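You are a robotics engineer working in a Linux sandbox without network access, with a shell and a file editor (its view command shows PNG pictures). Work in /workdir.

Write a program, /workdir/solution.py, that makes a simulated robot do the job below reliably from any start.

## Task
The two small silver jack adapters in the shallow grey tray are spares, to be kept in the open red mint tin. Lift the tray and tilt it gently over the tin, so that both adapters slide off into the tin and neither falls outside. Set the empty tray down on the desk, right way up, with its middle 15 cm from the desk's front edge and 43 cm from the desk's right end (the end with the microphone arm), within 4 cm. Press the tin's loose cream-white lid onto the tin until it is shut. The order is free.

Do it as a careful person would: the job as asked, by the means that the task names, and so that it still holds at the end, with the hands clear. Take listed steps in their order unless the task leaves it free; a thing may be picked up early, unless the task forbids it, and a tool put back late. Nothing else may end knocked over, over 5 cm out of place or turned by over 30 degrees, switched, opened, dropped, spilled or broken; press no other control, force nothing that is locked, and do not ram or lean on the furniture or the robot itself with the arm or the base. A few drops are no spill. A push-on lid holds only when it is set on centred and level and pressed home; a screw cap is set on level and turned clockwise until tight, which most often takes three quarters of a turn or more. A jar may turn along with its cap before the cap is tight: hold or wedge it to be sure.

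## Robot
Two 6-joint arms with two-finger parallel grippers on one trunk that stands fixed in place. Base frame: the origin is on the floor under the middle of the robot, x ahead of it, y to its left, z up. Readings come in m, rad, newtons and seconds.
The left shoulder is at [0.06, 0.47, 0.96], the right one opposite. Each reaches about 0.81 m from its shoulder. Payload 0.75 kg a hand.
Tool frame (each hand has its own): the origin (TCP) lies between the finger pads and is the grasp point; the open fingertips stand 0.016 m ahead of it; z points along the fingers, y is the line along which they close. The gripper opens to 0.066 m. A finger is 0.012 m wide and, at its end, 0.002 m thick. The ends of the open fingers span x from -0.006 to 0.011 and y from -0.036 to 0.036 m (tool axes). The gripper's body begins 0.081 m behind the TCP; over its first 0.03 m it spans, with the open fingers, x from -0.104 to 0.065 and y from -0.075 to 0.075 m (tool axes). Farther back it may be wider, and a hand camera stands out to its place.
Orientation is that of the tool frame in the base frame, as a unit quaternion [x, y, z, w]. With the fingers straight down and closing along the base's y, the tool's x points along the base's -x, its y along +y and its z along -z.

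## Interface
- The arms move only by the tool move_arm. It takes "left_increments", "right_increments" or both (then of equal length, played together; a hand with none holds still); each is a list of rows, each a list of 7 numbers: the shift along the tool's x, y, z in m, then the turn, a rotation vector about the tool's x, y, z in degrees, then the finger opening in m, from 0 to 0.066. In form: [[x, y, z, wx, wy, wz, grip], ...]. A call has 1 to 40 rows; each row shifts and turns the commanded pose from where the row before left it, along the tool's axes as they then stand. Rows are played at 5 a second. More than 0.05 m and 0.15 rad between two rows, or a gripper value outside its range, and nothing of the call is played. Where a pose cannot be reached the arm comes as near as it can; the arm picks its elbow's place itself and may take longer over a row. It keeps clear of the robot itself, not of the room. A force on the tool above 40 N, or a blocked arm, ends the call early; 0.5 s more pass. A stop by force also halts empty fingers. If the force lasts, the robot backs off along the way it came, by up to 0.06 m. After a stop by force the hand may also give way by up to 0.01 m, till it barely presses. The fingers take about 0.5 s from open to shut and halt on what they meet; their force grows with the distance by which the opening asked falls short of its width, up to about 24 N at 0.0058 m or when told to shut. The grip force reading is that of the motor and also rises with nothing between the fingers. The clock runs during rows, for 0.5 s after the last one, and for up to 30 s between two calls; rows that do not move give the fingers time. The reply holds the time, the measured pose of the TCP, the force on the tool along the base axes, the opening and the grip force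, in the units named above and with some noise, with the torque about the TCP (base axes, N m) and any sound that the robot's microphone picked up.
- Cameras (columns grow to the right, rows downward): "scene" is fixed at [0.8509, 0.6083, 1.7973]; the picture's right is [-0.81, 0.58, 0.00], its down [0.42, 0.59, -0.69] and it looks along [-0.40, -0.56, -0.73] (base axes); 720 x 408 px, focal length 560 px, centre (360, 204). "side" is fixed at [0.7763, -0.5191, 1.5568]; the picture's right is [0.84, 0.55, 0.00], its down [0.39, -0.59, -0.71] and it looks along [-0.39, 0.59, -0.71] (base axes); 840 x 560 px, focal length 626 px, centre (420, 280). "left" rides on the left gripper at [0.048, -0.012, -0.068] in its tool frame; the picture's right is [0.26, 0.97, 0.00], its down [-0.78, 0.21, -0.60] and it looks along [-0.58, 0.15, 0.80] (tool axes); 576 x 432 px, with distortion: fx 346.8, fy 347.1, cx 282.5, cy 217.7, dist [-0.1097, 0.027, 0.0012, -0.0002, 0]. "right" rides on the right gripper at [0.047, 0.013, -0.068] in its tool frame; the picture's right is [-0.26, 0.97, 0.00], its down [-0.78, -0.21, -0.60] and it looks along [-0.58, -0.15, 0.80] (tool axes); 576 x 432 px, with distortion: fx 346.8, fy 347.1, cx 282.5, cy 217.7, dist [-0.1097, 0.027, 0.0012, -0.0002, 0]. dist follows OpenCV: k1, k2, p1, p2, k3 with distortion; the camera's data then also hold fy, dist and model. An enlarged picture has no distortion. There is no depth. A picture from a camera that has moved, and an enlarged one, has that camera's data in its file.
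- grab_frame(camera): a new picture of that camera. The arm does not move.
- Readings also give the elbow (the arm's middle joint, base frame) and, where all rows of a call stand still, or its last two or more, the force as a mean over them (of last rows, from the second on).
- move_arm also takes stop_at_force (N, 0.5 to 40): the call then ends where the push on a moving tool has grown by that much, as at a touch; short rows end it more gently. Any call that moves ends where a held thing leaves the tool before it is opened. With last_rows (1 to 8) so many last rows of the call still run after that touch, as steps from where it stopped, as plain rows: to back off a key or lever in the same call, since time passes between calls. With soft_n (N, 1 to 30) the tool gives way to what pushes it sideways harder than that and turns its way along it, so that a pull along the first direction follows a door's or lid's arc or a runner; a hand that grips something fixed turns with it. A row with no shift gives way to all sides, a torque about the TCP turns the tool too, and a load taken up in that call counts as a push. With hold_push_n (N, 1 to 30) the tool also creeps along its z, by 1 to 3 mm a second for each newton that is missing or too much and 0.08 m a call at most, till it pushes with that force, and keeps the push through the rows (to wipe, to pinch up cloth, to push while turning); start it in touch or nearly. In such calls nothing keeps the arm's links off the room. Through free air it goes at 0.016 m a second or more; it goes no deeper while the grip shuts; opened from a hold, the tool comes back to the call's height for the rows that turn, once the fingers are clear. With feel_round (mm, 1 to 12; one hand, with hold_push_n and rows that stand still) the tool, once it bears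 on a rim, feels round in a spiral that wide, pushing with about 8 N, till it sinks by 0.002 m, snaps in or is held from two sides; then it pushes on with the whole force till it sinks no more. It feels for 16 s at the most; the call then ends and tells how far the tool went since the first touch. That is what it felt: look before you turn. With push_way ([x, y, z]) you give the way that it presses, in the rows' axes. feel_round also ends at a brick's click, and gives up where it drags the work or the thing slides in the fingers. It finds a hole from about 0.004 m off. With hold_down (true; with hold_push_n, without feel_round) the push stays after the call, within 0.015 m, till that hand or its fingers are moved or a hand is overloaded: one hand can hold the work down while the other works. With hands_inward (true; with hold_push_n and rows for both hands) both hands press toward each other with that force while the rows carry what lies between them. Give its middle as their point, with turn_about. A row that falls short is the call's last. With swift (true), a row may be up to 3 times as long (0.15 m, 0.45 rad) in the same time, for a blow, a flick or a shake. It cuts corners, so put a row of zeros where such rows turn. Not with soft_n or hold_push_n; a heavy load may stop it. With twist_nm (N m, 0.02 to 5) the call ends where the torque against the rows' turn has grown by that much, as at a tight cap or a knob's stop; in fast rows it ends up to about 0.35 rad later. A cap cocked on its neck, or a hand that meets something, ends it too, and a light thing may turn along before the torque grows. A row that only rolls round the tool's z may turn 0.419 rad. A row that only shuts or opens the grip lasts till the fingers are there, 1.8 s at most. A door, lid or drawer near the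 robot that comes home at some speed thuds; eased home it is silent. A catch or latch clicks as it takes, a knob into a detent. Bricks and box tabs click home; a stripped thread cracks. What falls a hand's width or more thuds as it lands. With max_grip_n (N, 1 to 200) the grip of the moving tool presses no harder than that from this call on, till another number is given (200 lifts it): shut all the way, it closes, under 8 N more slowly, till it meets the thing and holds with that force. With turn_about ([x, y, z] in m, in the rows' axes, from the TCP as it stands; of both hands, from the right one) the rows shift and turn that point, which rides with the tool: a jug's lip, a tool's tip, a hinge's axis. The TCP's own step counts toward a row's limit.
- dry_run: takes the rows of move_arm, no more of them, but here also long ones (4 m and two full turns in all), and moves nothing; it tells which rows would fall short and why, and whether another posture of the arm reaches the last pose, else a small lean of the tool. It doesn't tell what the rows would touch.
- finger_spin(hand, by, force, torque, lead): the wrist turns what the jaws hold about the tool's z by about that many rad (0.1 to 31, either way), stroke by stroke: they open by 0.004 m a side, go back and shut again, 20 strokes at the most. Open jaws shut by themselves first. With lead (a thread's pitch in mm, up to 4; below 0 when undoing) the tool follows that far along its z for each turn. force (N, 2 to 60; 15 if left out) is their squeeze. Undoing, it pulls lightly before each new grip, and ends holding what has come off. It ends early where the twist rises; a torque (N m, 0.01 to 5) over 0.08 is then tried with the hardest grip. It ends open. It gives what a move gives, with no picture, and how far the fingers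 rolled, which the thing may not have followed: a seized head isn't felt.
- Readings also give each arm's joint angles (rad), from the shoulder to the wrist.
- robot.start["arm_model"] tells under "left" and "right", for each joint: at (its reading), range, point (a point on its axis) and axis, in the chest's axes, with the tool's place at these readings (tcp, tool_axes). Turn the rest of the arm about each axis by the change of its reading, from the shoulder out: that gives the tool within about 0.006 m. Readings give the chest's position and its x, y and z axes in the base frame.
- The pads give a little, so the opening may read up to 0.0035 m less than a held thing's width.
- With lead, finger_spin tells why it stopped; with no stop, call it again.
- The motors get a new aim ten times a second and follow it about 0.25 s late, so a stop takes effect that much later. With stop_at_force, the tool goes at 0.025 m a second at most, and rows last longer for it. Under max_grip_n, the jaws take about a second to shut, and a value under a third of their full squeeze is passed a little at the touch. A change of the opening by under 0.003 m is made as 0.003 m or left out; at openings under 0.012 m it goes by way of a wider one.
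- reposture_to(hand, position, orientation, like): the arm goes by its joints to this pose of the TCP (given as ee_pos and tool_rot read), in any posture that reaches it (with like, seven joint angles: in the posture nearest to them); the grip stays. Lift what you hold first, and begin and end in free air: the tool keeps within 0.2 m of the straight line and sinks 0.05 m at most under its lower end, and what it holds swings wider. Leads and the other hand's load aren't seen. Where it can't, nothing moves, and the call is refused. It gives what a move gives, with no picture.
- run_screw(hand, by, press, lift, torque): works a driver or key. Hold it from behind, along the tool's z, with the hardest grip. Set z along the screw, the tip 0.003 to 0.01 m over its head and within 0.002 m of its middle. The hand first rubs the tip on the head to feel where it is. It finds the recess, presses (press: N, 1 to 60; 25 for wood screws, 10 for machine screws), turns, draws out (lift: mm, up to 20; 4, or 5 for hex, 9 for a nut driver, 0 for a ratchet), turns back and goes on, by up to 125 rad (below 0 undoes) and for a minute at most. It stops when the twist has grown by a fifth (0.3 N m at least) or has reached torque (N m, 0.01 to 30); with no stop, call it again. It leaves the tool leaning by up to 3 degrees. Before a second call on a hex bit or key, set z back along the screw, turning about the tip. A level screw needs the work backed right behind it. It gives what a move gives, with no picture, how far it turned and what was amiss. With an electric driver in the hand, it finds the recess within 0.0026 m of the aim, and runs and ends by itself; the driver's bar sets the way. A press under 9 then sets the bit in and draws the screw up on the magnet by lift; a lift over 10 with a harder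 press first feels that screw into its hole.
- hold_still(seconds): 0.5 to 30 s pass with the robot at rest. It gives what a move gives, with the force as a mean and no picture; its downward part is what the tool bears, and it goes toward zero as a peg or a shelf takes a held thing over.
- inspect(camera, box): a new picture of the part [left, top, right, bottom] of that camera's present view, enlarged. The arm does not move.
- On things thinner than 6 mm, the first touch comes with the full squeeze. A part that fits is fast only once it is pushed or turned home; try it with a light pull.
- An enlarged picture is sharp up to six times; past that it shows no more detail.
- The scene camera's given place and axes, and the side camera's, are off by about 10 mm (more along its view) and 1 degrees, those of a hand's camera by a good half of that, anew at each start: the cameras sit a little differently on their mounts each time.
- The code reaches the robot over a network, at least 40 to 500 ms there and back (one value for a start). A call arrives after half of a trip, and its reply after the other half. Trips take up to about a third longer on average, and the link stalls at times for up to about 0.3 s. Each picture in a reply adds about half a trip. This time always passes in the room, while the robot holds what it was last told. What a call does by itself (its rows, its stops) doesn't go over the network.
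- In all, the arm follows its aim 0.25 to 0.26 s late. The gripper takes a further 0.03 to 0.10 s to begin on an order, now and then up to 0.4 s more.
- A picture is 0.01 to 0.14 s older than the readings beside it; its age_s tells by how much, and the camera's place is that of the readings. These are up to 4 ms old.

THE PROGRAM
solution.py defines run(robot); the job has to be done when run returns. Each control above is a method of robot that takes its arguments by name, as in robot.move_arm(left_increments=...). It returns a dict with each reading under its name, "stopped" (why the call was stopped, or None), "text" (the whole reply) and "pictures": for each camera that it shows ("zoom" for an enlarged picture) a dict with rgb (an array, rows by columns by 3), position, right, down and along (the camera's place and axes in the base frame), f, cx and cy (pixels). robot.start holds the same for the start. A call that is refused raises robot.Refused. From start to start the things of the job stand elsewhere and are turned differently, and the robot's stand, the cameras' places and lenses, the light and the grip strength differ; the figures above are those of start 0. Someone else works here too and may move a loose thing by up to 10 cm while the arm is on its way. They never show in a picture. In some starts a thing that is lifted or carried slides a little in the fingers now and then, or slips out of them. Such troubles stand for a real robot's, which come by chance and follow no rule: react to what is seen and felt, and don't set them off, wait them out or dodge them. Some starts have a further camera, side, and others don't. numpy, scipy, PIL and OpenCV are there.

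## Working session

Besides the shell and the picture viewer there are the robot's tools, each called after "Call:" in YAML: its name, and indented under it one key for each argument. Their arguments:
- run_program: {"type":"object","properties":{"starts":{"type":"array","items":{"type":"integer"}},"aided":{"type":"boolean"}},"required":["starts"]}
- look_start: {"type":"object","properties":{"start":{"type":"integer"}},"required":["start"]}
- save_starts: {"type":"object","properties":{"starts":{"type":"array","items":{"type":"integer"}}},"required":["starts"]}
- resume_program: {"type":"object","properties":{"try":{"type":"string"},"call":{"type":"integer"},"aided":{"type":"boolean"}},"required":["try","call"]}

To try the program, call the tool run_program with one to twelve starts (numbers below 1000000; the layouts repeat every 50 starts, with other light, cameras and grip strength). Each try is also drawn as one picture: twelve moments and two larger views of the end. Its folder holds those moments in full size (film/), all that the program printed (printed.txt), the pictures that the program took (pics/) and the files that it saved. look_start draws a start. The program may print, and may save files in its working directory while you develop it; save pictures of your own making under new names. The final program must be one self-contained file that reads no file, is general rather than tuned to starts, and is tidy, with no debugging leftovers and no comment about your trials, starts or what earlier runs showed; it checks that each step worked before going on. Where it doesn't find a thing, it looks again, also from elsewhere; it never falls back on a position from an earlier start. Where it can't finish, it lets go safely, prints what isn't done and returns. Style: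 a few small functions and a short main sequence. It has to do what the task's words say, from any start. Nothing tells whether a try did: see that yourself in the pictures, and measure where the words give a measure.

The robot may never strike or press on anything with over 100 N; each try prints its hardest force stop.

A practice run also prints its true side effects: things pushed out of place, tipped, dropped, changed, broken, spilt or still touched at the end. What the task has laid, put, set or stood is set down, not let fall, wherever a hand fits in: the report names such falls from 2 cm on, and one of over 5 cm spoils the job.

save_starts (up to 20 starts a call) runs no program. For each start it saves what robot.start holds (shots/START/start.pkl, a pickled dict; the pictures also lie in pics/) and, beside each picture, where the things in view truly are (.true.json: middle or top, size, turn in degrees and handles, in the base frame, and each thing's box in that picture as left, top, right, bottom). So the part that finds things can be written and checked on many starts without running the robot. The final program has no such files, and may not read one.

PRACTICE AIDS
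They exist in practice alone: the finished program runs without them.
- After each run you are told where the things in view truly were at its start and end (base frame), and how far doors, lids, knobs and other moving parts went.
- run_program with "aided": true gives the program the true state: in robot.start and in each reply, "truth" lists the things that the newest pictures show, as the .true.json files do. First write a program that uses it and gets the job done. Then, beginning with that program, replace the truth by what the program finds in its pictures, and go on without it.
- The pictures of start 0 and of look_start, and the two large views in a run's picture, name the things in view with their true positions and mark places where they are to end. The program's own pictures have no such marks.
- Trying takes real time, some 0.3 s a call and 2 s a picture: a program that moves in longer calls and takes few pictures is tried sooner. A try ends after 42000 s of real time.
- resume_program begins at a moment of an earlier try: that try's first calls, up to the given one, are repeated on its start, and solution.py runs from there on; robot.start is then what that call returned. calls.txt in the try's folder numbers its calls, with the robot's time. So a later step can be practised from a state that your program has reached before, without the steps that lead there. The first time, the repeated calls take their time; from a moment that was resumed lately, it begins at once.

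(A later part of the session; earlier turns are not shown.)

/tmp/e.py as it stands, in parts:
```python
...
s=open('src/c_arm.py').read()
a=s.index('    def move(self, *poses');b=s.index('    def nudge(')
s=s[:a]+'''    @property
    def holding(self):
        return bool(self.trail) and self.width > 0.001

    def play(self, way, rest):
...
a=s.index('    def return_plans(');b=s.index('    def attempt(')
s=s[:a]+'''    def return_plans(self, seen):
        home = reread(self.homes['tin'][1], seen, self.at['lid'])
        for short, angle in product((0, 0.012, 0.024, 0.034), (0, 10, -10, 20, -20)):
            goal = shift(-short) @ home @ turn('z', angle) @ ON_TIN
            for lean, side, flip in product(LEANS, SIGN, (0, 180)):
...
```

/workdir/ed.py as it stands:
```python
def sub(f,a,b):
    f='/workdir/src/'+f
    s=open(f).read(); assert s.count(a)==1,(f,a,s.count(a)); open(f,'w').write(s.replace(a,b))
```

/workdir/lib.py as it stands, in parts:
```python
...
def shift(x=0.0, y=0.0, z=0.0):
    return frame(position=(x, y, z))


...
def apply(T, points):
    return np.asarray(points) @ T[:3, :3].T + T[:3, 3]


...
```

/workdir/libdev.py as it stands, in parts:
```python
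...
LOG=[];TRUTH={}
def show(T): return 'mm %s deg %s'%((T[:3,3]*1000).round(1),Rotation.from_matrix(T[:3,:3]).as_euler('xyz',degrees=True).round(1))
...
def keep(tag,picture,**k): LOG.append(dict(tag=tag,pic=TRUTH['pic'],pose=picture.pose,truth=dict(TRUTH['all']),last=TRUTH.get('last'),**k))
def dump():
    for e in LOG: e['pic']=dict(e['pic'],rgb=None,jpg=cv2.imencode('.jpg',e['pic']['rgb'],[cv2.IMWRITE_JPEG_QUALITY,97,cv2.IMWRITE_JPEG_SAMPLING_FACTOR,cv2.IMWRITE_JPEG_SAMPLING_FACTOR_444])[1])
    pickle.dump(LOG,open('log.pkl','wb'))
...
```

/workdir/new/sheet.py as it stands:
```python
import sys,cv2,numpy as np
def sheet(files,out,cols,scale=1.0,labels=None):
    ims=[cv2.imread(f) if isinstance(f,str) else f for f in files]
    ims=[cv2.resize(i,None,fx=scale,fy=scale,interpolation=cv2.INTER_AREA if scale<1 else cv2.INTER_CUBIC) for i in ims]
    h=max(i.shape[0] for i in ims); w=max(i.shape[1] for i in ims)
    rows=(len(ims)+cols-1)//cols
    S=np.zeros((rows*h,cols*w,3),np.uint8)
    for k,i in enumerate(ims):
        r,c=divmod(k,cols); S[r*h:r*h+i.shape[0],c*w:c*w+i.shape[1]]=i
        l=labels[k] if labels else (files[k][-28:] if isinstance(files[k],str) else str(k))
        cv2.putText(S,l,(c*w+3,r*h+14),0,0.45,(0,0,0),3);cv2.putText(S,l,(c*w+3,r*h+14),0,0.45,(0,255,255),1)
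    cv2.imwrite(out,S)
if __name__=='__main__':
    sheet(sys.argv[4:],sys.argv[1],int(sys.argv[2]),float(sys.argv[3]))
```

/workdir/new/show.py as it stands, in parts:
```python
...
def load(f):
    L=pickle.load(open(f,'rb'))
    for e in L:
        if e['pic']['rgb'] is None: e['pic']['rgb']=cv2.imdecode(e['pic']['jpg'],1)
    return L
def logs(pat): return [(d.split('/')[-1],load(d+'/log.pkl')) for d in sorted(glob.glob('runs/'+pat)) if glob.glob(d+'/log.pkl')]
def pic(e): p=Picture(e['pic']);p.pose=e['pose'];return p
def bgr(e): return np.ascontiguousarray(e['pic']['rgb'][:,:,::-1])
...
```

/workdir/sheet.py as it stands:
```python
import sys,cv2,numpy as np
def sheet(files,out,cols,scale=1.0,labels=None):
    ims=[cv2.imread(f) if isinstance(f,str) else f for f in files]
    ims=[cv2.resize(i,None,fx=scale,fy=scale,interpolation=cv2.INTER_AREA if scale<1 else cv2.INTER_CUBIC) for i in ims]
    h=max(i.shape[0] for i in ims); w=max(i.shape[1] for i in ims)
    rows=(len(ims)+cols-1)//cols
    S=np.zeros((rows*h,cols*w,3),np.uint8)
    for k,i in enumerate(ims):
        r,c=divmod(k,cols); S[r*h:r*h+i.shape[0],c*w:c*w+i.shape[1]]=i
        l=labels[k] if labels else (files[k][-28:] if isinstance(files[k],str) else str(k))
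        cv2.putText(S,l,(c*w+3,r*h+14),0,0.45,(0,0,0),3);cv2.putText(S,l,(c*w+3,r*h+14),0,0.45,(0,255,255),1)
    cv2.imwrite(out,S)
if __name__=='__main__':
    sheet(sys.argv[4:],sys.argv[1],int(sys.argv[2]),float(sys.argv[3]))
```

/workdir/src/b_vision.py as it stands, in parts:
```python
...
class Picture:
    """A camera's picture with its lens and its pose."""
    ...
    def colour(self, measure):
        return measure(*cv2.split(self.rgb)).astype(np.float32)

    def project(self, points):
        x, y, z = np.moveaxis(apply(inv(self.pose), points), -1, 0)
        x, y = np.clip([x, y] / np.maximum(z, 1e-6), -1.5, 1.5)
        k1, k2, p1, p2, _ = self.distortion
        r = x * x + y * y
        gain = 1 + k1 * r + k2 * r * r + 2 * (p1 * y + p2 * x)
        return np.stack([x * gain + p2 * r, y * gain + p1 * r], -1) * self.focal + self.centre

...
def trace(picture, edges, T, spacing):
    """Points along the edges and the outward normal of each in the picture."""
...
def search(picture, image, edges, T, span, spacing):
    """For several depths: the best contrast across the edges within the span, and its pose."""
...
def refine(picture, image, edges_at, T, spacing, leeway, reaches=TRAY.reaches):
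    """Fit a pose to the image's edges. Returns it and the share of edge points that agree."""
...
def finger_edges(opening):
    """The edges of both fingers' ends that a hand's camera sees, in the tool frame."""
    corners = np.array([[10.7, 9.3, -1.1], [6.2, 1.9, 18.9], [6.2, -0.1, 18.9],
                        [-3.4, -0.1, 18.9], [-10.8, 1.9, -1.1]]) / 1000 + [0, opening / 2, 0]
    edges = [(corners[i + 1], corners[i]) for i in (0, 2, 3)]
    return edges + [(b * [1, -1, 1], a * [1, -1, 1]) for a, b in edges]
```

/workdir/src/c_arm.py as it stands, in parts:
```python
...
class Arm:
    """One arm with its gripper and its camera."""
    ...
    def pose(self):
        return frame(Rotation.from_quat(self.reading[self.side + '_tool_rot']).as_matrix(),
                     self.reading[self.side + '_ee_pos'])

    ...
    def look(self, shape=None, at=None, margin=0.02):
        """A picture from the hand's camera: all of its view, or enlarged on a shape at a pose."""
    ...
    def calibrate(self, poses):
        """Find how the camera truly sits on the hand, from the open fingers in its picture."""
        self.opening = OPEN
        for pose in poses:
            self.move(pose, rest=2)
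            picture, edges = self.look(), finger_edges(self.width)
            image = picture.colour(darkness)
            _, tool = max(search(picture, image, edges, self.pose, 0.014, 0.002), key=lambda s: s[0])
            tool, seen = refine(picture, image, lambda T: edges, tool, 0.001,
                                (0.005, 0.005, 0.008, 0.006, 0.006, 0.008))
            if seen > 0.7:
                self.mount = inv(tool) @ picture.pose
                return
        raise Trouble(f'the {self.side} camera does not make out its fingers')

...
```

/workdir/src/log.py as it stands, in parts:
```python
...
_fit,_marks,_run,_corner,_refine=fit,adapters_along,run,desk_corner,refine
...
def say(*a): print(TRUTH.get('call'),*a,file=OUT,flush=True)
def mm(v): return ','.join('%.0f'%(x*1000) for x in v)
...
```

```bash
cd /workdir; cat src/e_job.py; cat src/dev.py src/log.py
```

```text
# ---------------------------------------------------------------- the job

TRAY_GOAL = shift(0.15, 0.43)  # from the desk's front right corner
TRAY_TURN = turn('z', 65)  # how the tray is turned at its goal
WORK = turn('z', 85)  # how the tin is turned while it is filled and shut
POUR_GRASP = pinch(-(TRAY.length - TRAY_WALL) / 2, 0, TRAY_FLOOR + 0.012, -90, -25)
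DESK_VIEWS = ((28, 0.27), (30, 0.25), (27, 0.3), (33, 0.32), (24, 0.34), (31, 0.21))
TILTS = (65, 70, 78, 86, 93, 100, 107, 114, 120)
LEANS = (10, 20, 30, 40, 50)
WALLS = (0, 90, 180, 270)


def end_grasp(z, flip, lean, skew=0):
    """A grasp across the tin or its lid, near one end so that the camera sees past it."""
    return turn('z', flip) @ pinch(-0.02, 0, z, skew, lean)


def wall_grasp(shape, thickness, z, wall, flip, lean):
    """A pinch of the wall at the heading wall; past its middle, so that the next wall is cleared."""
    across = shape.width if wall % 180 else shape.length
    past = 0.008 * np.sign(flip) if shape is TIN else 0
    return turn('z', wall) @ pinch((across - thickness) / 2, past, z, flip, lean)


def tipped(angle):
    """The tray tilted toward its lip, the wall at +y: the lip at y = 0, the lowest edge at z = 0."""
    tray = turn('x', -angle)
    low = apply(tray, TRAY.hulls[0])[:, 2].min()
    lip = apply(tray, (0, TRAY.width / 2 - TRAY_WALL, TRAY.height))
    return shift(0, -lip[1], -low) @ tray


def pouring(angle, along=None):
    """The tray's pose in the tin's frame, with the adapter that is due to leave over the opening.

    The one farther from the lip comes to lie on the other and leaves first.
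    """
    first, second = along or (0, 0)
    x = first + (second - first) * np.interp(angle, (100, 114), (0.2, 0.8))
    gap = np.interp(angle, (65, 86), (0.032, 0.015))
    return shift(-x, -0.011, TIN.height + gap) @ tipped(angle)


def pour_way(tray, tin, angle):
    """The tray's way from the desk to above the tin; it is tilted by the angle while still low."""
    lip = tray @ inv(tipped(0))
    return [*(LIFT @ lip @ tipped(a) for a in (0, angle / 2, angle)),
            shift(z=0.1) @ lip @ tipped(angle), tin @ pouring(angle)]


class Job(Handler):
    """The steps of the job. Each raises Trouble unless it worked, and may then be tried again."""

    def __init__(self, robot):
        super().__init__(robot)
        self.goal = self.along = None
        self.tilted = self.both_in = False

    def survey(self):
        """Calibrate the hands' cameras; find the tray and its goal, the lid and the tin."""
        for side, spots in (('right', (0.19, 0.23, 0.15)), ('left', (0.29, 0.25, 0.33))):
            self.arms[side].calibrate(hand(x, -0.21 * SIGN[side], 1.08, -20, 5) for x in spots)
        self.search(self.arms['right'], TRAY, 0.25, shift(0.45, -0.13, DESK) @ TRAY_TURN)
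        self.goal = self.measure_desk()
        self.front = shift(*self.goal[:3, 3]) @ shift(-0.15, 0.115)
        front, arm = self.front[0, 3], self.use('left')
        self.search(arm, LID, 0.2, shift(front + 0.1, 0.15, DESK))
        self.search(arm, TIN, 0.25, shift(front + 0.18, 0.05, DESK))
        self.examine(arm, LID)

    def view_desk(self, corner, pitch, aside, least):
        """The tray and the desk's corner in one view, with the front edge at a pitch above its axis."""
        arm, x, y, height = self.use('right'), 0.1, corner[1, 3] + aside, 0.44
        ahead = height * np.tan(np.arctan2(corner[0, 3] - x, height) + np.radians(pitch))
        self.park(arm)
        arm.opening = 0
        arm.move(arm.aimed((x, y, DESK + height), (x + ahead, y, DESK)), rest=3)
        tray, picture = find(arm, TRAY, self.at['tray'], 0.14, least), arm.look()
        if not 0.98 < (inv(tray) @ picture.pose)[2, 3] / (picture.pose[2, 3] - DESK) < 1.04:
            raise Trouble('the tray is not seen at the height of the desk')
        return tray, desk_corner(picture, tray)

    def measure_desk(self):
        """The tray's goal, from two views of the desk that agree and a close one between them."""
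        corner, ways = shift(-0.16, -0.54) @ self.at['tray'], []
        for least, (pitch, aside) in product((0.65, 0.55), DESK_VIEWS):
            with suppress(Trouble):
                tray, corner = self.view_desk(corner, pitch, aside, least)
                way = (TRAY_GOAL - inv(corner) @ tray)[:2, 3]
                if any(norm(way - earlier) < 0.012 for earlier in ways):
                    return shift(*self.at['tray'][:2, 3] + way, DESK) @ TRAY_TURN
                self.examine_tray()
                ways.append(way)
        raise Trouble('the tray and the edges of the desk are not seen together')

    def examine_tray(self):
        """See from close by where the tray stands and what lies in it."""
        arm = self.use('right')
        T = facing(self.examine(arm, TRAY), TRAY_TURN)
        self.at['tray'] = facing(self.at['tray'], T)
        self.along = adapters_along(arm.look(TRAY, T, 0.005), T)

    def tray_plans(self):
        """The short walls are best to hold, since the adapters cannot roll against them."""
        for lean, wall, flip in product((20, 35, 50), WALLS, (90, -90)):
            grasp = wall_grasp(TRAY, TRAY_WALL, TRAY_FLOOR + 0.012, wall, flip, lean)
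            yield Plan('right', grasp, TRAY_WALL, [LIFT @ LIFT @ self.goal, self.goal], lean + wall % 180)

    def place_tray(self):
        """Shift the tray until it is seen at its goal."""
        for _ in range(4):
            self.examine_tray()
            miss = inv(self.goal) @ self.at['tray']
            if norm(miss[:2, 3]) < 0.022 and (self.emptied or abs(heading(miss)) < 12):
                return
            self.carry(TRAY, self.tray_plans, 0.01)
        raise Trouble('the tray does not get to its goal')

    def bother(self, tin):
        """How hard it is to fill and shut the tin at a pose: 0 at best, inf if it cannot be done."""
        tin = facing(tin, WORK)
        lid = ON_TIN @ tin @ end_grasp(0.011, 180, 30)
        crowding = max(0.17 - apart(tin, self.at['tray']), 0.115 - apart(tin, self.at['lid']), 0)
        if abs(heading(tin) - heading(WORK)) > 12 or tin[0, 3] < 0.4 or crowding > 0.035:
            return np.inf
        return (600 * crowding + self.strain('left', LIFT @ lid, lid)
                + self.strain('right', *(tin @ pouring(a) @ POUR_GRASP for a in TILTS[1::4])))

    def tin_plans(self):
        ys = sorted(np.arange(-0.1, 0.07, 0.01), key=abs)
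        spots = [shift(x, y, DESK) @ WORK for x in (0.43, 0.455) for y in ys]
        bother, work = min(((self.bother(T), T) for T in spots), key=lambda pair: pair[0])
        for skew, lean, side, goal in product((0, 12, -12), LEANS, SIGN, (work, work @ turn('z', 180))):
            way, cost = [LIFT @ goal, goal], lean + 2 * abs(skew) + bother
            for flip in (0, 180):
                yield Plan(side, end_grasp(0.052, flip, lean, skew), TIN.width, way, cost)
            for wall, flip in product(WALLS, (90 + skew, -90 + skew)):
                yield Plan(side, wall_grasp(TIN, TIN_WALL, 0.062, wall, flip, lean), TIN_WALL, way, cost + 40)

    def ready_tin(self):
        """Bring the tin to where both arms reach it well."""
        for _ in range(4):
            if self.bother(self.at['tin']) < 25:
                self.examine(self.use('left'), TIN)
                if self.bother(self.at['tin']) < 25:
                    return
            self.carry(TIN, self.tin_plans)
        raise Trouble('the tin does not get to a good place')

    def pour_plans(self):
        tray, tin = self.at['tray'], facing(self.at['tin'], WORK)
        return [Plan('right', POUR_GRASP, TRAY_WALL, pour_way(tray, tin, TILTS[0]))]

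    def pour(self):
        """Tilt the tray over the tin and set it down again."""
        self.ready_tin()
        arm, tin = self.use('right'), facing(self.at['tin'], WORK)
        arm.move(arm.viewpoint(tin @ shift(z=TIN.height / 2)), rest=2)
        tin = level(find(arm, TIN, tin, 0.06))
        _, home = self.take(TRAY, self.pour_plans)
        self.tilted = True
        tin, grasp = self.tilt_tray(home, shift(z=(home - tin)[2, 3] + 0.01) @ tin)
        tin = shift(z=0.02) @ tin
        way = tin @ pouring(TILTS[-1], self.along), *pour_way(home, tin, 90)[::-1]
        arm.follow(*(T @ grasp for T in way))
        arm.put(home @ grasp)

    def adapter_plans(self, place):
        for lean, flip, goal in product(LEANS[:3], (0, 180), (place, place @ turn('z', 180))):
            grasp = turn('z', flip) @ pinch(0, 0, 0.011, 0, lean)
            yield Plan('right', grasp, ADAPTER.width, [LIFT @ goal, goal], lean)

    def gather(self):
        """Lay adapters that have fallen on the desk back into the tray, side by side."""
        arm = self.use('right')
        for _ in range(2):
            try:
                self.search(arm, ADAPTER, 0.25, self.at['tray'], self.at['tin'])
            except Trouble:
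                return
            self.examine_tray()
            place = self.at['tray'] @ shift(np.clip(np.mean(self.along or 0), -0.04, 0.04))
            self.carry(ADAPTER, partial(self.adapter_plans, place))

    @property
    def emptied(self):
        return self.tilted and self.along is None

    def fill_tin(self):
        """Pour until both adapters are seen in the tin, or none is left on the tray or the desk."""
        if self.tilted:
            self.gather()
        self.place_tray()
        if not self.emptied:
            self.pour()
            self.examine_tray()
            self.both_in = self.emptied and self.look_into_tin()
            if not self.both_in:
                raise Trouble('the adapters are not both seen in the tin')

    def watch_tin(self, angle):
        """The tin as the left camera sees it from where a tray with that tilt is not edge-on."""
        arm, near = self.arms['left'], facing(self.at['tin'], WORK)
        eye = (0.24, 0.15, 0.24) if angle < 90 else (0.19, 0.2, 0.21)
        arm.move(arm.aimed(apply(near, eye), apply(near, (0, -0.025, 0.155))), rest=2)
        tin = find(arm, TIN, near, 0.05)
        if apart(tin, near) > 0.03:
            raise Trouble('the tin has been moved')
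        return tin

    def tilt_tray(self, home, tin):
        """Tilt the held tray step by step, each time until the left camera sees it in its place.

        Returns the tin's pose and the grasp on the tray as they then hold for the right arm.
        """
        arm, grasp = self.arms['right'], POUR_GRASP
        self.watch_tin(TILTS[0])
        arm.lift()
        arm.follow(*(T @ grasp for T in pour_way(home, tin, TILTS[0])[1:]))
        for angle in TILTS:
            aim, span = pouring(angle, self.along), 0.03 if angle < 75 else 0.015
            for tolerance in (0.008, 0.01, 0.012, 0.015):
                arm.nudge(tin @ aim @ grasp, speed=0.05 if angle < 80 else 0.025)
                arm.settle(tin @ aim @ grasp, within=0.003)
                seen = self.watch_tin(angle)
                guess = seen @ inv(tin) @ arm.pose @ inv(grasp)
                tray = inv(seen) @ sight(self.arms['left'], TILTED_TRAY, guess, 0.3, span,
                                         turns=(-10, 0, 10, 20), axis='x')
                tin = shift(*(arm.pose - tin @ tray @ grasp)[:3, 3]) @ tin
                grasp = inv(tin @ tray) @ arm.pose
                if norm((tray - aim)[:3, 3]) < tolerance:
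                    break
            else:
                raise Trouble('the tray does not get to its place over the tin')
        return tin, grasp

    def look_into_tin(self):
        """Whether both adapters are seen in the tin from straight above."""
        tin = self.at['tin']
        arm, yaw = (self.use('right'), 0) if tin[1, 3] < 0.02 else (self.use('left'), 180)
        view, rings = arm.viewpoint(tin @ shift(z=TIN.height / 2)), 0
        arm.opening = OPEN
        arm.move(view, rest=0)
        for aside in (0, 0.01, -0.01):
            above = shift(*tin[:3, 3] + (aside, 0, 0.22)) @ turn('z', yaw) @ turn('x', 180) @ inv(arm.mount)
            if rings < 4 and stretch(arm.side, view, above) < np.inf:
                arm.move(above)
                arm.settle(above, 0.004, 0.01)
                arm.move(rest=2)
                with suppress(Trouble):
                    tin = sight(arm, TIN, tin, 0.5, 0.025)
                    rings = dark_rings(arm.look(TIN, tin), tin)
        arm.move(view, rest=0)
        return rings >= 4

    @property
    def lid_on_tin(self):
        return self.at['lid'][2, 3] > DESK + 0.03

    def lid_plans(self):
        above = LIFT @ (self.at['lid'] if self.lid_on_tin else ON_TIN @ self.at['tin'])
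        risen = shift(z=(above - self.at['lid'])[2, 3]) @ self.at['lid']
        for lean, flip in product(LEANS, (0, 180)):
            goal = facing(above, WORK) @ turn('z', 180 + flip)
            yield Plan('left', end_grasp(0.011, flip, lean), LID.width, [risen, goal], lean)

    def set_lid(self, plan, T):
        """Set the held lid on the tin, steered by what the camera sees of both. Returns its pose."""
        arm, sunk = self.arms['left'], shift(z=(T - self.at['lid'])[2, 3])
        grasp = inv(sight(arm, HELD_LID, arm.pose @ inv(plan.grasp), 0.3, 0.008)) @ arm.pose
        tin, span = sunk @ plan.way[-1] @ inv(LIFT @ ON_TIN), 0.025
        backed_off = tin @ ON_TIN @ shift(z=0.008) @ grasp @ shift(z=-0.02)
        arm.follow(sunk @ plan.way[0] @ grasp, backed_off)
        for _ in range(5):
            arm.move(rest=2)
            lid = sight(arm, HELD_LID, arm.pose @ inv(grasp), 0.3, 0.006)
            tin = sight(arm, SHADED_TIN, tin, 0.15, span, hidden=apply(lid, ROUND_LID))
            grasp, span = inv(lid) @ arm.pose, 0.008
            goal = tin @ ON_TIN @ shift(z=0.016) @ grasp
            miss = inv(goal @ inv(grasp)) @ lid
            if norm(miss[:2, 3]) < 0.0012 and miss[2, 3] < 0.006 and abs(heading(miss)) < 1.5:
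                break
            arm.settle(goal, 0.001, 0.004)
        self.note(TIN, facing(tin, self.at['tin']), self.at['tin'])
        self.at['lid'] = ON_TIN @ self.at['tin']
        return arm.put(shift(z=-0.016) @ goal, within=0.0015) @ inv(grasp)

    def press_lid(self, lid):
        """Press on the lid's middle with the shut fingers."""
        arm = self.arms['left']
        arm.set_fingers(0)
        top = shift(*lid[:3, 3]) @ pinch(0, 0, LID.height + 0.011, -55, 25)
        arm.touch_down(top)
        arm.press()
        arm.settle(LIFT @ top, 0.005, 0.008)

    def shut_tin(self):
        """Set the lid on the tin and press until it snaps. A lid that lifts the tin is shut already."""
        if not self.lid_on_tin:
            self.ready_tin()
            self.both_in = self.both_in or self.look_into_tin()
        self.homes.setdefault('tin', ('left', self.at['tin']))
        plan, T = self.take(LID, self.lid_plans)
        arm = self.arms['left']
        standing, arm.snapped = arm.look(), False
        arm.lift()
        if self.lid_on_tin and red_unchanged(standing, arm.look()) > 0.8:
            arm.put(T @ plan.grasp)
            return
        self.press_lid(self.set_lid(plan, T))
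        if not arm.snapped:
            raise Trouble('the lid is not heard to snap home')

    def return_plans(self, seen):
        home = reread(self.homes['tin'][1], seen, self.at['lid'])
        for short, angle in product((0, 0.012, 0.024, 0.034), (0, 10, -10, 20, -20)):
            goal = shift(-short) @ home @ turn('z', angle) @ ON_TIN
            for lean, side, flip in product(LEANS, SIGN, (0, 180)):
                cost = lean + 2000 * short + 3 * abs(angle)
                yield Plan(side, end_grasp(-0.002, flip, lean), LID.width, [LIFT @ goal, goal], cost)

    def tin_at_home(self, distance, angle):
        """Whether the shut tin stands near its first place, for the arm that saw it there."""
        side, home = self.homes['tin']
        self.examine(self.use(side), LID)
        miss = inv(ON_TIN @ home) @ facing(self.at['lid'], home)
        return norm(miss[:3, 3]) < distance and abs(heading(miss)) < angle

    def return_tin(self):
        """Put the shut tin back where it stood, or as near to that as an arm reaches."""
        if not self.tin_at_home(0.02, 12):
            self.carry(LID, partial(self.return_plans, self.at['lid']))
            if not self.tin_at_home(0.042, 25):
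                raise Trouble('the tin is not back in its place')

    def attempt(self, step, tries=10):
        """Do a step; after trouble, let go safely and try it anew."""
        for _ in range(tries):
            try:
                step()
                return True
            except self.faults as trouble:
                print(f'Trouble: {trouble}.')
                self.clear()
        return False

    def clear(self):
        """Free both hands and take them off the desk."""
        for arm in self.arms.values():
            for _ in range(3):
                with suppress(*self.faults):
                    arm.let_go()
                    self.park(arm)
                    break


def run(robot):
    job = Job(robot)
    steps = [(job.survey, 'finding the things'),
             (job.fill_tin, 'pouring the adapters into the tin'),
             (job.place_tray, 'setting the tray down at its goal'),
             (job.shut_tin, 'shutting the tin'),
             (job.return_tin, 'putting the tin back')]
    try:
        while steps and job.attempt(steps[0][0]):
            steps.pop(0)
    finally:
        job.clear()
    left = [name for _, name in steps] + ([] if job.both_in else ['seeing both adapters in the tin'])
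    print(f'Not done: {", ".join(left)}.' if left else 'The job is done.')


# ---- dev
import pickle
np.set_printoptions(precision=4,suppress=True,linewidth=200)
LOG=[];TRUTH={}
def show(T): return 'mm %s deg %s'%((T[:3,3]*1000).round(1),Rotation.from_matrix(T[:3,:3]).as_euler('xyz',degrees=True).round(1))
NAMES={'tin':'mint tin','lid':'mint tin lid','tray':'badge blank tray'}
def true(n,truth=None):
    t=[t for t in (truth or TRUTH['all'].values()) if t['name']==NAMES.get(n,n)][0]
    return shift(*(np.array(t['centre'])-[0,0,t['size'][2]/2]))@turn('z',t['yaw'])
class Spy:
    def __init__(s,robot):
        s.robot=robot;s.start=robot.start;s.Refused=robot.Refused;TRUTH['all']={};s.note(robot.start);s.n=0
    def note(s,r):
        for t in r.get('truth') or []: TRUTH['all'][t['name']]=t
        if r.get('truth'): TRUTH['last']=r['truth']
        for k,p in (r.get('pictures') or {}).items(): TRUTH['pic']=p
        TRUTH['time']=r.get('time_s')
        for line in r.get('text','').split('\n'):
            if 'say' in globals() and any(w in line.lower() for w in ('click','thud','sound','heard','slip')): say('SOUND',line[:200])
    def __getattr__(s,k):
        f=getattr(s.robot,k)
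        def g(**a):
            r=f(**a);s.note(r);s.n+=1;TRUTH['call']=s.n;return r
        return g
def keep(tag,picture,**k): LOG.append(dict(tag=tag,pic=TRUTH['pic'],pose=picture.pose,truth=dict(TRUTH['all']),last=TRUTH.get('last'),**k))
def dump():
    for e in LOG: e['pic']=dict(e['pic'],rgb=None,jpg=cv2.imencode('.jpg',e['pic']['rgb'],[cv2.IMWRITE_JPEG_QUALITY,97,cv2.IMWRITE_JPEG_SAMPLING_FACTOR,cv2.IMWRITE_JPEG_SAMPLING_FACTOR_444])[1])
    pickle.dump(LOG,open('log.pkl','wb'))
def tr(robot,names=('mint tin','mint tin lid'),cam='scene'):
    t=robot.grab_frame(camera=cam)['truth']
    print('TRUTH',[(x['name'][-4:],x['centre'],x['yaw'],x['tilt']) for x in t if x['name'] in names]);return t

import sys,traceback,time
_fit,_marks,_run,_corner,_refine=fit,adapters_along,run,desk_corner,refine
OUT=open('trace.txt','w')
def say(*a): print(TRUTH.get('call'),*a,file=OUT,flush=True)
def mm(v): return ','.join('%.0f'%(x*1000) for x in v)
def show(T): return mm(T[:3,3])+'/'+','.join('%.0f'%a for a in Rotation.from_matrix(T[:3,:3]).as_euler('xyz',degrees=True))
def fit(picture,shape,guess,span=0.02,turns=(0,),axis='z',sway=0.08,hidden=None):
    T,q=_fit(picture,shape,guess,span,turns,axis,sway,hidden)
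    f=sys._getframe(3);tag=f.f_code.co_name if f.f_code.co_name!='find' else f.f_back.f_code.co_name
    name='tilted' if shape is TILTED_TRAY else shape.name
    keep(tag,picture,T=T,shape=name,seen=q,guess=guess,span=span,turns=turns,sway=sway,hidden=hidden,call=TRUTH['call'])
    try: t=true(shape.name);e='E %s/%.0f'%(mm(apply(T,(0,0,shape.height/2))-apply(t,(0,0,shape.height/2))),heading(inv(facing(t,T))@T))
    except Exception: e=''
    say('#%d'%(len(LOG)-1),tag,name,'%.2f'%q,show(T),'G',mm((T-guess)[:3,3]),e)
    return T,q
def refine(picture,image,edges_at,T,spacing,leeway,*a):
    T,q=_refine(picture,image,edges_at,T,spacing,leeway,*a)
    if spacing==0.001: keep('cal',picture,seen=q,tool=T);say('#%d'%(len(LOG)-1),'cal %.2f'%q)
    return T,q
def probe(eye,angle):
    t=eye.robot.grab_frame(camera='left').get('truth')
    if not t: return
    g=lambda n:[x for x in t if x['name']==n]
    if not(g('mint tin') and g('badge blank tray')): return
    tin=facing(true('tin',t),WORK);tr_=g('badge blank tray')[0];th=tr_['tilt'];c=apply(inv(tin),tr_['centre']);R=turn('x',-th)
    lip=c+apply(R,(0,.0475,.007));low=c[2]+min(apply(R,(0,.05,.007))[2],apply(R,(0,.05,-.007))[2])-.07
    say('POUR',angle,th,'tin',mm(tin[:2,3]),'lip',mm(lip[:2]),'gap',mm([low]),'ad',[mm(apply(inv(tin),x['centre'])) for x in g('jack adapter')])
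_bar=spot_bar
def spot_bar(picture,shape,near,radius):
    try: T=_bar(picture,shape,near,radius)
    except Trouble: keep('bar',picture);say('#%d'%(len(LOG)-1),'bar none');raise
    keep('bar',picture,T=T,shape='adapter');say('#%d'%(len(LOG)-1),'bar',show(T));return T
def adapters_along(picture,tray):
    m=_marks(picture,tray);keep('marks',picture,T=tray,shape='tray',seen=m[0] if m else 0);say('#%d'%(len(LOG)-1),'marks',m and mm(m));return m
_red=red_unchanged
def red_unchanged(a,b):
    r=_red(a,b);say('red_unchanged %.2f'%r);return r
_rings=dark_rings
def dark_rings(picture,tin):
    n=_rings(picture,tin);keep('above',picture,T=tin,shape='tin',seen=n);say('#%d'%(len(LOG)-1),'rings',n);return n
_sight=sight
def sight(arm,shape,guess,least,span=0.02,**o):
    if shape is TILTED_TRAY: probe(arm,sys._getframe(1).f_locals['angle'])
    return _sight(arm,shape,guess,least,span,**o)
def desk_corner(picture,tray):
    keep('desk',picture,T=tray,shape='tray');return _corner(picture,tray)
def wrap(cls,name,after=None):
    f=getattr(cls,name)
    def g(s,*a,**k):
        try: r=f(s,*a,**k)
        except Trouble as t: say(name,'TROUBLE',t);raise
        if after: after(s,r,*a,**k)
        return r
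    g.__name__=name;setattr(cls,name,g)
def state():
    return [(n,mm(true(n)[:3,3]),round(heading(true(n)))) for n in('tin','lid') if NAMES[n] in TRUTH['all']]
wrap(Arm,'touch_down',lambda s,r,goal,*a:say('touch',s.side,mm((s.pose-goal)[:3,3]),round(s.reading[s.side+'_contact_force'][2])))
wrap(Arm,'grip',lambda s,r,w:say('grip',s.side,s.width))
wrap(Arm,'press',lambda s,r:say('press',s.reading['stopped']))
MOV=open('moves.txt','w')
def mv(s,r,*a,**k):
    f=sys._getframe(3);n=f.f_code.co_name+'<'+f.f_back.f_code.co_name+'<'+f.f_back.f_back.f_code.co_name
    print(TRUTH['call'],s.side[0],n,'pose',','.join('%.1f'%(x*1000) for x in s.pose[:3,3]),'cmd-pose',mm((s.command-s.pose)[:3,3]),'F',np.round(s.reading[s.side+'_contact_force']).astype(int).tolist(),'q',np.degrees(s.reading[s.side+'_joint angles']).round().astype(int).tolist(),'lag',s.lag.round(1).tolist(),'w',s.width,file=MOV,flush=True)
wrap(Arm,'move',mv)
wrap(Arm,'anchor',lambda s,r:say('ANCHOR',s.side,mm(s.pose[:3,3]),mm((s.command-s.pose)[:3,3]),sys._getframe(6).f_code.co_name))
_move=Arm.move
def move(s,*poses,**k):
    if s.side=='right' and poses and 'studio desk' in TRUTH['all']:
        P=[s.command,*poses];way=[T for A,B in zip(P,P[1:]) for T in between(A,B,.02)]
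        g=cdist(np.vstack([forearm('right',T) for T in way]),MICROPHONE+np.r_[TRUTH['all']['studio desk']['top']]-(.18,.172,0)).min()
        if g<.088: say('MIC',round(g*1000),sys._getframe(1).f_code.co_name)
    return _move(s,*poses,**k)
Arm.move=move
wrap(Job,'take',lambda s,r,shape,p:say('took',shape.name,r[0].side,'lean %.0f'%(180-tilt(r[0].grasp)),'to',show(r[0].way[-1]) if r[0].way else ''))
def deskrel(): return mm(true('tray')[:2,3]-np.array(TRUTH['all']['studio desk']['top'][:2])+[.18,.72]) if 'studio desk' in TRUTH['all'] else ''
wrap(Job,'view_desk',lambda s,r,*a:say('DESK',a[1:],'tray rel',show(inv(r[1])@r[0]),'true',deskrel()))
wrap(Job,'examine_tray',lambda s,r:say('TRAY miss',s.goal is not None and show(inv(s.goal)@s.at['tray']),'true',deskrel()))
wrap(Job,'attempt',lambda s,r,step,*a:say('==== STEP',step.__name__,r,state()))
def lidprobe(s,r,*a):
    t=s.arms['left'].robot.grab_frame(camera='left').get('truth')
    if t:
        try: say('LIDON',show(inv(facing(true('tin',t),WORK))@facing(true('lid',t),WORK)))
        except Exception: pass
wrap(Job,'set_lid',lidprobe)
wrap(Arm,'play',lambda s,r,*a: r and say('STOP',s.side,'elbow %.0f'%s.joints[2],r[:80]))
def run(robot):
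    try: _run(Spy(robot))
    finally: dump()
```

```bash
cd /workdir; cat pick.py; cat show.py; python3 pick.py 047_start32 0,1,2,3 2 1.0
```

```text
from show import *
L=logs(sys.argv[1])[0][1];ims=[];lab=[]
for i in map(int,sys.argv[2].split(',')):
    e=L[i];im=bgr(e)
    if 'T' in e: overlay(im,pic(e),SH[e['shape']],e['T'])
    ims.append(im);lab.append(f"{i} {e['tag']} {e.get('seen',0):.2f}")
sheet(ims,'v/a.png',int(sys.argv[3]),float(sys.argv[4]),lab)
from libdev import *
from sheet import sheet
import glob,sys
def load(f):
    L=pickle.load(open(f,'rb'))
    for e in L:
        if e['pic']['rgb'] is None: e['pic']['rgb']=cv2.imdecode(e['pic']['jpg'],1)
    return L
def logs(pat): return [(d.split('/')[-1],load(d+'/log.pkl')) for d in sorted(glob.glob('runs/'+pat)) if glob.glob(d+'/log.pkl')]
def pic(e): p=Picture(e['pic']);p.pose=e['pose'];return p
def bgr(e): return np.ascontiguousarray(e['pic']['rgb'][:,:,::-1])
def overlay(im,p,shape,T,col=(255,0,0)):
    X,N=trace(p,tray_edges(p,T) if shape is TRAY else silhouette(p,shape.hulls[0],T),T,shape.length/30)
    for u in p.project(apply(T,X)): cv2.circle(im,tuple(np.round(u*8).astype(int).tolist()),8,col,-1,cv2.LINE_AA,3)
    return im
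SH={s.name:s for s in(TIN,LID,TRAY,ADAPTER)};SH['tilted']=TILTED_TRAY
if __name__=='__main__':
    ims,lab=[],[]
    for n,L in logs(sys.argv[1]):
        for i,e in enumerate(L):
            if any(t in e['tag'] for t in sys.argv[2].split(',')):
                im=bgr(e)
                if 'T' in e: overlay(im,pic(e),SH[e['shape']],e['T'])
                ims.append(im);lab.append(f"{n[4:]} {i} {e['tag']} {e.get('seen',0):.2f}")
    k=int(sys.argv[5]) if len(sys.argv)>5 else 0
    sheet(ims[k:k+24],'v/a.png',int(sys.argv[3]),float(sys.argv[4]),lab[k:k+24]);print(len(ims))
```

View /workdir/v/a.png

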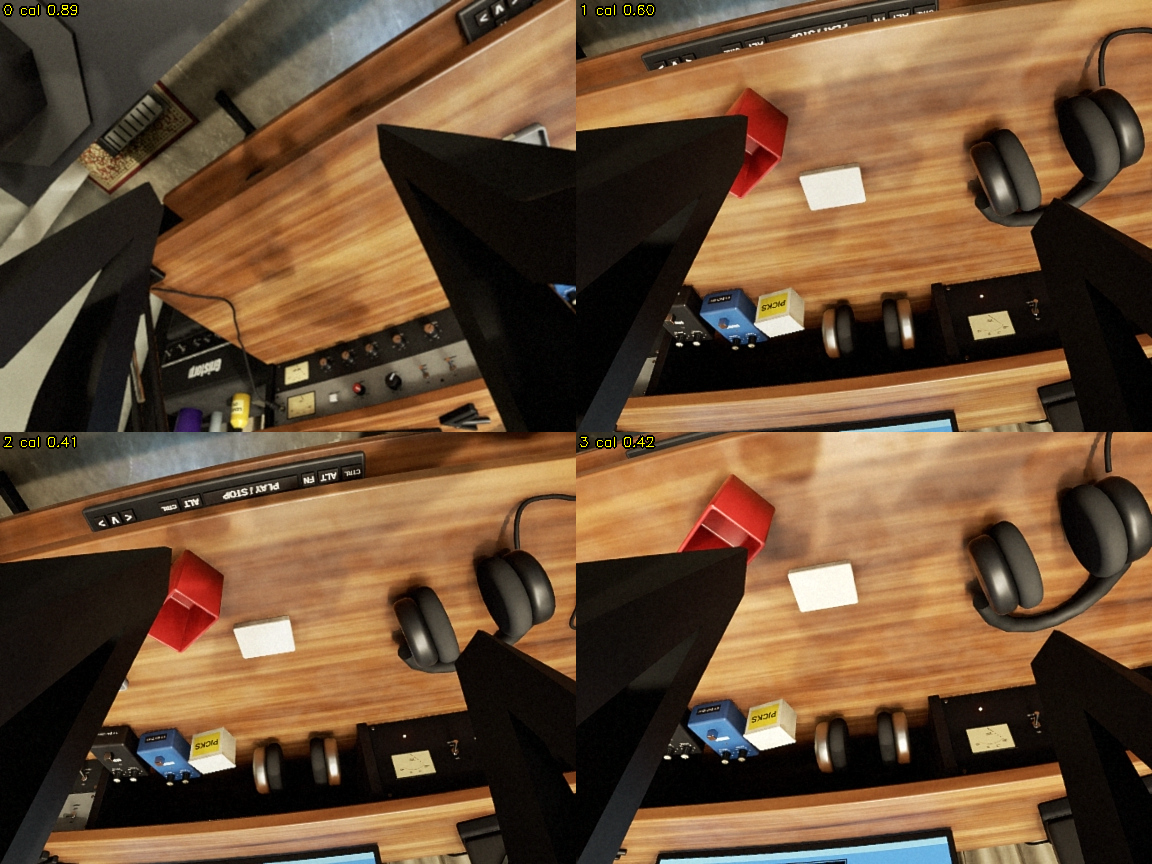

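```bash
cd /workdir; cat > t96.py <<'E'
from show import *
L=logs(sys.argv[1])[0][1];ims=[]
for i in map(int,sys.argv[2].split(',')):
    e=L[i];im=bgr(e);p=pic(e)
    X,N=trace(p,finger_edges(0.066),e['tool'],0.001)
    for u in p.project(apply(e['tool'],X)): cv2.circle(im,tuple(np.round(u*8).astype(int).tolist()),8,(0,255,0),-1,cv2.LINE_AA,3)
    ims.append(im);print(show(inv(e['tool'])@p.pose))
sheet(ims,'v/a.png',2,1.0,['']*len(ims))
E
python3 t96.py 047_start32 0,1,2,3; for f in runs/04[5-7]_*/trace.txt; do echo $f $(grep ' cal ' $f | head -6| awk '{print $4}'); done
```

```text
mm [ 45.1  17.9 -67.1] deg [-36.4  -0.1 105. ]
mm [ 36.8 -17.2 -51.5] deg [-36.5  -0.   75.4]
mm [ 43.6 -13.2 -66.7] deg [-36.5  -0.1  75.2]
mm [ 38.8 -16.5 -55.9] deg [-36.6  -0.1  75.2]
runs/045_start14/trace.txt 0.93 0.96
runs/045_start17/trace.txt 1.00 0.96
runs/045_start21/trace.txt 1.00 0.93
runs/045_start22/trace.txt 1.00 1.00 1.00 1.00
runs/045_start23/trace.txt 0.89 0.98
runs/045_start24/trace.txt 1.00 0.97
runs/045_start26/trace.txt 1.00 0.98
runs/045_start4/trace.txt 0.96 0.95
runs/046_start11/trace.txt 0.94 0.90
runs/046_start22/trace.txt 1.00 1.00
runs/046_start23/trace.txt 0.87 0.98
runs/046_start24/trace.txt 1.00 0.97
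runs/046_start26/trace.txt 1.00 0.98
runs/046_start27/trace.txt 0.84 0.95
runs/046_start30/trace.txt 0.99 0.99
runs/046_start4/trace.txt 0.97 0.95
runs/047_start1/trace.txt 0.98 0.96
runs/047_start18/trace.txt 1.00 0.97
runs/047_start20/trace.txt 0.98 0.97
runs/047_start28/trace.txt 0.98 0.94
runs/047_start32/trace.txt 0.89 0.60 0.41 0.42 0.89 0.61
runs/047_start35/trace.txt 0.85 0.98 0.87 0.98 0.84 0.98
runs/047_start37/trace.txt 1.00 0.98
runs/047_start8/trace.txt 0.99 0.98
```

View /workdir/v/a.png

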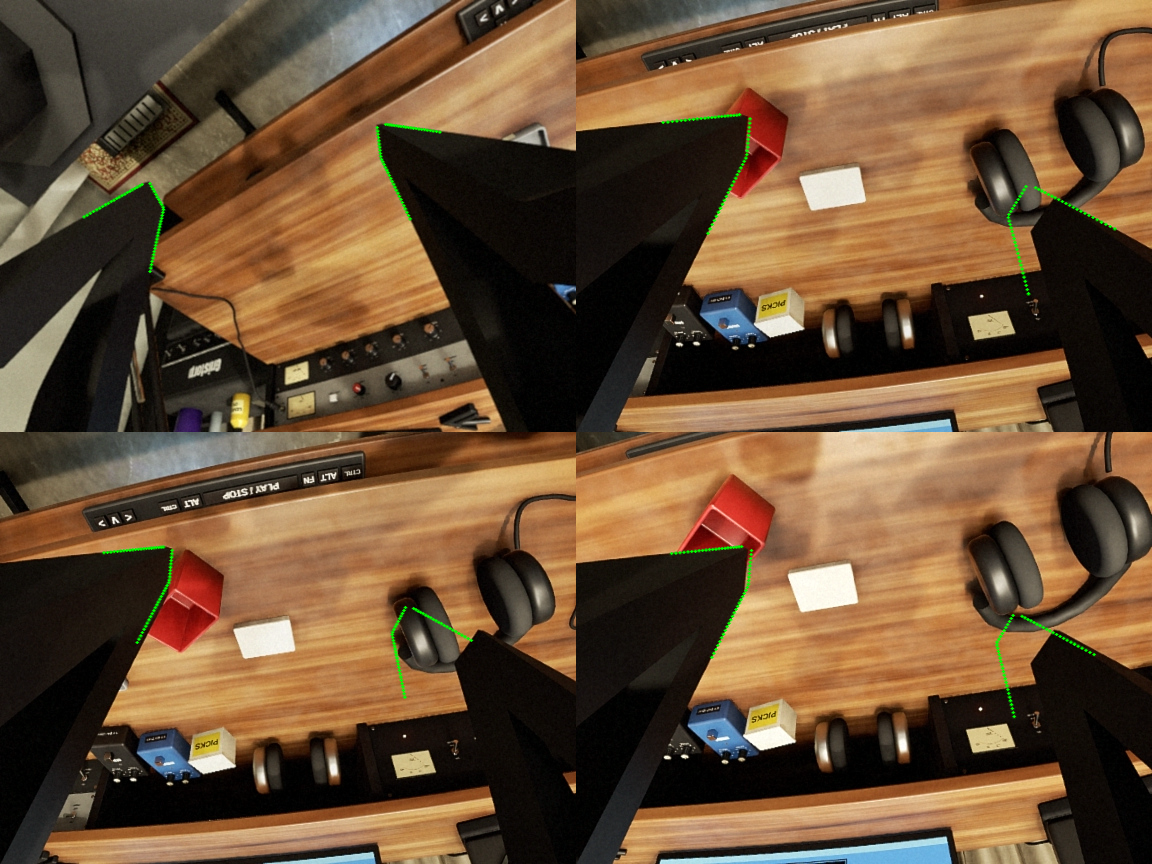

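```bash
cd /workdir; cat > t97.py <<'E'
from show import *
import os
# gather all calibration pictures
out=[]
seen=set()
for d in sorted(glob.glob('runs/0[234]*_start*'),reverse=True):
    st=d.split('start')[-1]
    if st in seen or not os.path.exists(d+'/log.pkl'): continue
    try: L=pickle.load(open(d+'/log.pkl','rb'))
    except Exception as e: continue
    c=[e for e in L if e['tag']=='cal' and 'tool' in e][:4 if st=='32' else 2]
    if len(c)<2: continue
    seen.add(st)
    for e in c: out.append((st,e))
pickle.dump(out,open('cals.pkl','wb'))
print(len(out),sorted(map(int,seen)))
E
python3 t97.py; python3 - <<'E'
import pickle
from show import *
for st,e in pickle.load(open('cals.pkl','rb'))[:6]:
    print(st,{k:(v if np.size(v)<6 else '..') for k,v in e['pic'].items() if k not in('rgb','jpg')},e.keys())
E
```

```text
60 [0, 1, 3, 4, 8, 10, 11, 14, 15, 16, 17, 18, 19, 20, 21, 22, 23, 24, 25, 26, 27, 28, 30, 31, 32, 35, 36, 37, 38]
8 {'position': array([ 0.1449, -0.1782,  1.1411]), 'right': array([0.5749, 0.8181, 0.0119]), 'down': array([ 0.6072, -0.4362,  0.6642]), 'along': array([ 0.5486, -0.3746, -0.7475]), 'f': 346.8, 'cx': 282.5, 'cy': 217.7, 'fy': 347.1, 'dist': array([-0.1097,  0.027 ,  0.0012, -0.0002,  0.    ]), 'model': 'radial', 'age_s': 0.032} dict_keys(['tag', 'pic', 'pose', 'truth', 'last', 'seen', 'tool'])
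8 {'position': array([0.2372, 0.2142, 1.1403]), 'right': array([ 0.0895,  0.9959, -0.0172]), 'down': array([ 0.7537, -0.0564,  0.6548]), 'along': array([ 0.6512, -0.0717, -0.7556]), 'f': 346.8, 'cx': 282.5, 'cy': 217.7, 'fy': 347.1, 'dist': array([-0.1097,  0.027 ,  0.0012, -0.0002,  0.    ]), 'model': 'radial', 'age_s': 0.049} dict_keys(['tag', 'pic', 'pose', 'truth', 'last', 'seen', 'tool'])
37 {'position': array([ 0.1442, -0.1781,  1.1421]), 'right': array([0.5696, 0.8217, 0.019 ]), 'down': array([ 0.608 , -0.4369,  0.6629]), 'along': array([ 0.5529, -0.3661, -0.7485]), 'f': 346.8, 'cx': 282.5, 'cy': 217.7, 'fy': 347.1, 'dist': array([-0.1097,  0.027 ,  0.0012, -0.0002,  0.    ]), 'model': 'radial', 'age_s': 0.027} dict_keys(['tag', 'pic', 'pose', 'truth', 'last', 'seen', 'tool'])
37 {'position': array([0.2362, 0.2126, 1.1405]), 'right': array([ 0.0918,  0.9957, -0.0148]), 'down': array([ 0.7587, -0.0603,  0.6487]), 'along': array([ 0.6449, -0.0708, -0.761 ]), 'f': 346.8, 'cx': 282.5, 'cy': 217.7, 'fy': 347.1, 'dist': array([-0.1097,  0.027 ,  0.0012, -0.0002,  0.    ]), 'model': 'radial', 'age_s': 0.036} dict_keys(['tag', 'pic', 'pose', 'truth', 'last', 'seen', 'tool'])
35 {'position': array([ 0.1469, -0.1792,  1.1397]), 'right': array([0.5685, 0.8226, 0.0092]), 'down': array([ 0.6114, -0.43  ,  0.6643]), 'along': array([ 0.5504, -0.3721, -0.7474]), 'f': 346.8, 'cx': 282.5, 'cy': 217.7, 'fy': 347.1, 'dist': array([-0.1097,  0.027 ,  0.0012, -0.0002,  0.    ]), 'model': 'radial', 'age_s': 0.091} dict_keys(['tag', 'pic', 'pose', 'truth', 'last', 'seen', 'tool'])
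35 {'position': array([0.2378, 0.2143, 1.1392]), 'right': array([ 0.0904,  0.9958, -0.0194]), 'down': array([ 0.7549, -0.0559,  0.6534]), 'along': array([ 0.6495, -0.0736, -0.7568]), 'f': 346.8, 'cx': 282.5, 'cy': 217.7, 'fy': 347.1, 'dist': array([-0.1097,  0.027 ,  0.0012, -0.0002,  0.    ]), 'model': 'radial', 'age_s': 0.098} dict_keys(['tag', 'pic', 'pose', 'truth', 'last', 'seen', 'tool'])
```

```bash
cd /workdir; cat > t98.py <<'E'
from show import *
class R: pass
rows=[]
def given(st,side):
    r=R();r.start=pickle.load(open(f'shots/{st}/start.pkl','rb'));return Arm(r,side).given_mount
if __name__=='__main__':
  for st,e in pickle.load(open('cals.pkl','rb')):
    side='left' if e['pic']['position'][1]>0 else 'right'
    G=given(st,side);M=inv(e['tool'])@e['pose']
    d=inv(G)@M
    rows.append(d[:3,3]*1000)
    print(st,side[0],'%.2f'%e['seen'],(G[:3,3]*1000).round(1),(d[:3,3]*1000).round(1)) if norm(d[:3,3])>0.012 else 0
  print(np.mean(rows,0),np.std(rows,0),np.abs(rows).max(0))
E
python3 t98.py
```

```text
8 r 0.99 [ 46.9  12.2 -68.2] [ 5.1 -1.1 20.3]
37 r 1.00 [ 48.1  13.1 -68.6] [ 1.1  0.3 15.7]
32 l 0.60 [ 47.5 -12.4 -67.3] [-7.4 -2.1 18.2]
32 l 0.42 [ 47.5 -12.4 -67.3] [-6.2 -0.9 13.6]
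18 l 0.97 [ 47.8 -12.9 -67.4] [ 7.7 -2.6 13. ]
30 r 0.99 [ 47.9  12.4 -68.1] [ 4.1 -3.8 19.2]
27 l 0.95 [ 47.3 -12.8 -67.5] [-0.6 -0.5 12.8]
21 l 0.93 [ 47.3 -12.4 -67.6] [-2.2  2.6 12.9]
17 r 1.00 [ 47.5  11.8 -68.2] [ 3.9 -3.1 16.5]
14 l 0.96 [ 48.1 -12.9 -67.8] [ 2.8 -2.6 13.6]
3 r 0.89 [ 46.9  12.7 -68.1] [-1.5 -6.  15.8]
25 r 0.85 [ 47.5  13.5 -68. ] [ 0.   1.  13.9]
[-0.1699 -0.3023  3.8501] [3.9665 2.9352 7.9243] [10.5455  7.6823 20.3234]
```

```bash
cd /workdir; cp -r src src_v7; cat > e1.py <<'E'
from ed import sub
sub('c_arm.py','''            picture, edges = self.look(), finger_edges(self.width)
            image = picture.colour(darkness)
            _, tool = max(search(picture, image, edges, self.pose, 0.014, 0.002), key=lambda s: s[0])
            tool, seen = refine(picture, image, lambda T: edges, tool, 0.001,
                                (0.005, 0.005, 0.008, 0.006, 0.006, 0.008))
''','''            picture = self.look()
            tool, seen = fit_fingers(picture, self.pose, self.width)
''')
sub('b_vision.py','''    return edges + [(b * [1, -1, 1], a * [1, -1, 1]) for a, b in edges]
''','''    return edges + [(b * [1, -1, 1], a * [1, -1, 1]) for a, b in edges]


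def fit_fingers(picture, tool, opening):
    """The tool's pose as its own camera sees it, and the share of the fingers' edges seen there."""
    image, edges = picture.colour(darkness), finger_edges(opening)
    starts = [start for depth in (-0.022, 0, 0.022) for start in
              search(picture, image, edges, shift(*depth * picture.pose[:3, 2]) @ tool, 0.016, 0.002)]
    leeway = 0.005, 0.005, 0.008, 0.006, 0.006, 0.008
    fits = [refine(picture, image, lambda T: edges, T, 0.001, leeway)
            for _, T in sorted(starts, key=lambda start: -start[0])[:3]]
    return max(fits, key=lambda found: found[1])
''')
sub('log.py','''def refine(picture,image,edges_at,T,spacing,leeway,*a):
    T,q=_refine(picture,image,edges_at,T,spacing,leeway,*a)
    if spacing==0.001: keep('cal',picture,seen=q,tool=T);say('#%d'%(len(LOG)-1),'cal %.2f'%q)
    return T,q''','''_fingers=fit_fingers
def fit_fingers(picture,tool,opening):
    T,q=_fingers(picture,tool,opening)
    keep('cal',picture,seen=q,tool=T);say('#%d'%(len(LOG)-1),'cal %.2f'%q,mm((inv(picture.pose)@tool-inv(picture.pose)@T)[:3,3]))
    return T,q''')
E
python3 e1.py; ./mk.sh log; cat > t99.py <<'E'
from t98 import *
ds=[]
for st,e in pickle.load(open('cals.pkl','rb')):
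    if e['pic']['rgb'] is None: e['pic']['rgb']=cv2.imdecode(e['pic']['jpg'],1)
    side='left' if e['pic']['position'][1]>0 else 'right'
    G=given(st,side);p=Picture(e['pic'])
    T,q=fit_fingers(p,p.pose@inv(G),0.066)
    M=inv(T)@p.pose;M0=inv(e['tool'])@e['pose'];d=(inv(M0)@M)[:3,3]*1000
    if norm(d)>0.5 or q<0.85: print(st,side[0],'%.2f -> %.2f'%(e['seen'],q),d.round(1),((inv(G)@M)[:3,3]*1000).round(1))
E
time python3 t99.py
```

```text
35 r 0.85 -> 0.85 [ 0. -0. -0.] [-1.8  2.5 -6.7]
32 l 0.60 -> 0.89 [-2.6 -3.2  8.5] [-10.   -5.3  26.7]
32 l 0.41 -> 0.92 [-8.1 -7.8 24.1] [-10.1  -5.3  26.7]
32 l 0.42 -> 0.85 [-3.8 -4.4 13.2] [-10.1  -5.3  26.8]
27 r 0.84 -> 0.84 [ 0.2 -0.1  0. ] [-0.4  1.3 -1.1]
25 r 0.85 -> 0.85 [ 0.  -0.1 -0. ] [ 0.   1.  13.9]
real	0m4.748s
user	0m4.529s
sys	0m0.225s
```

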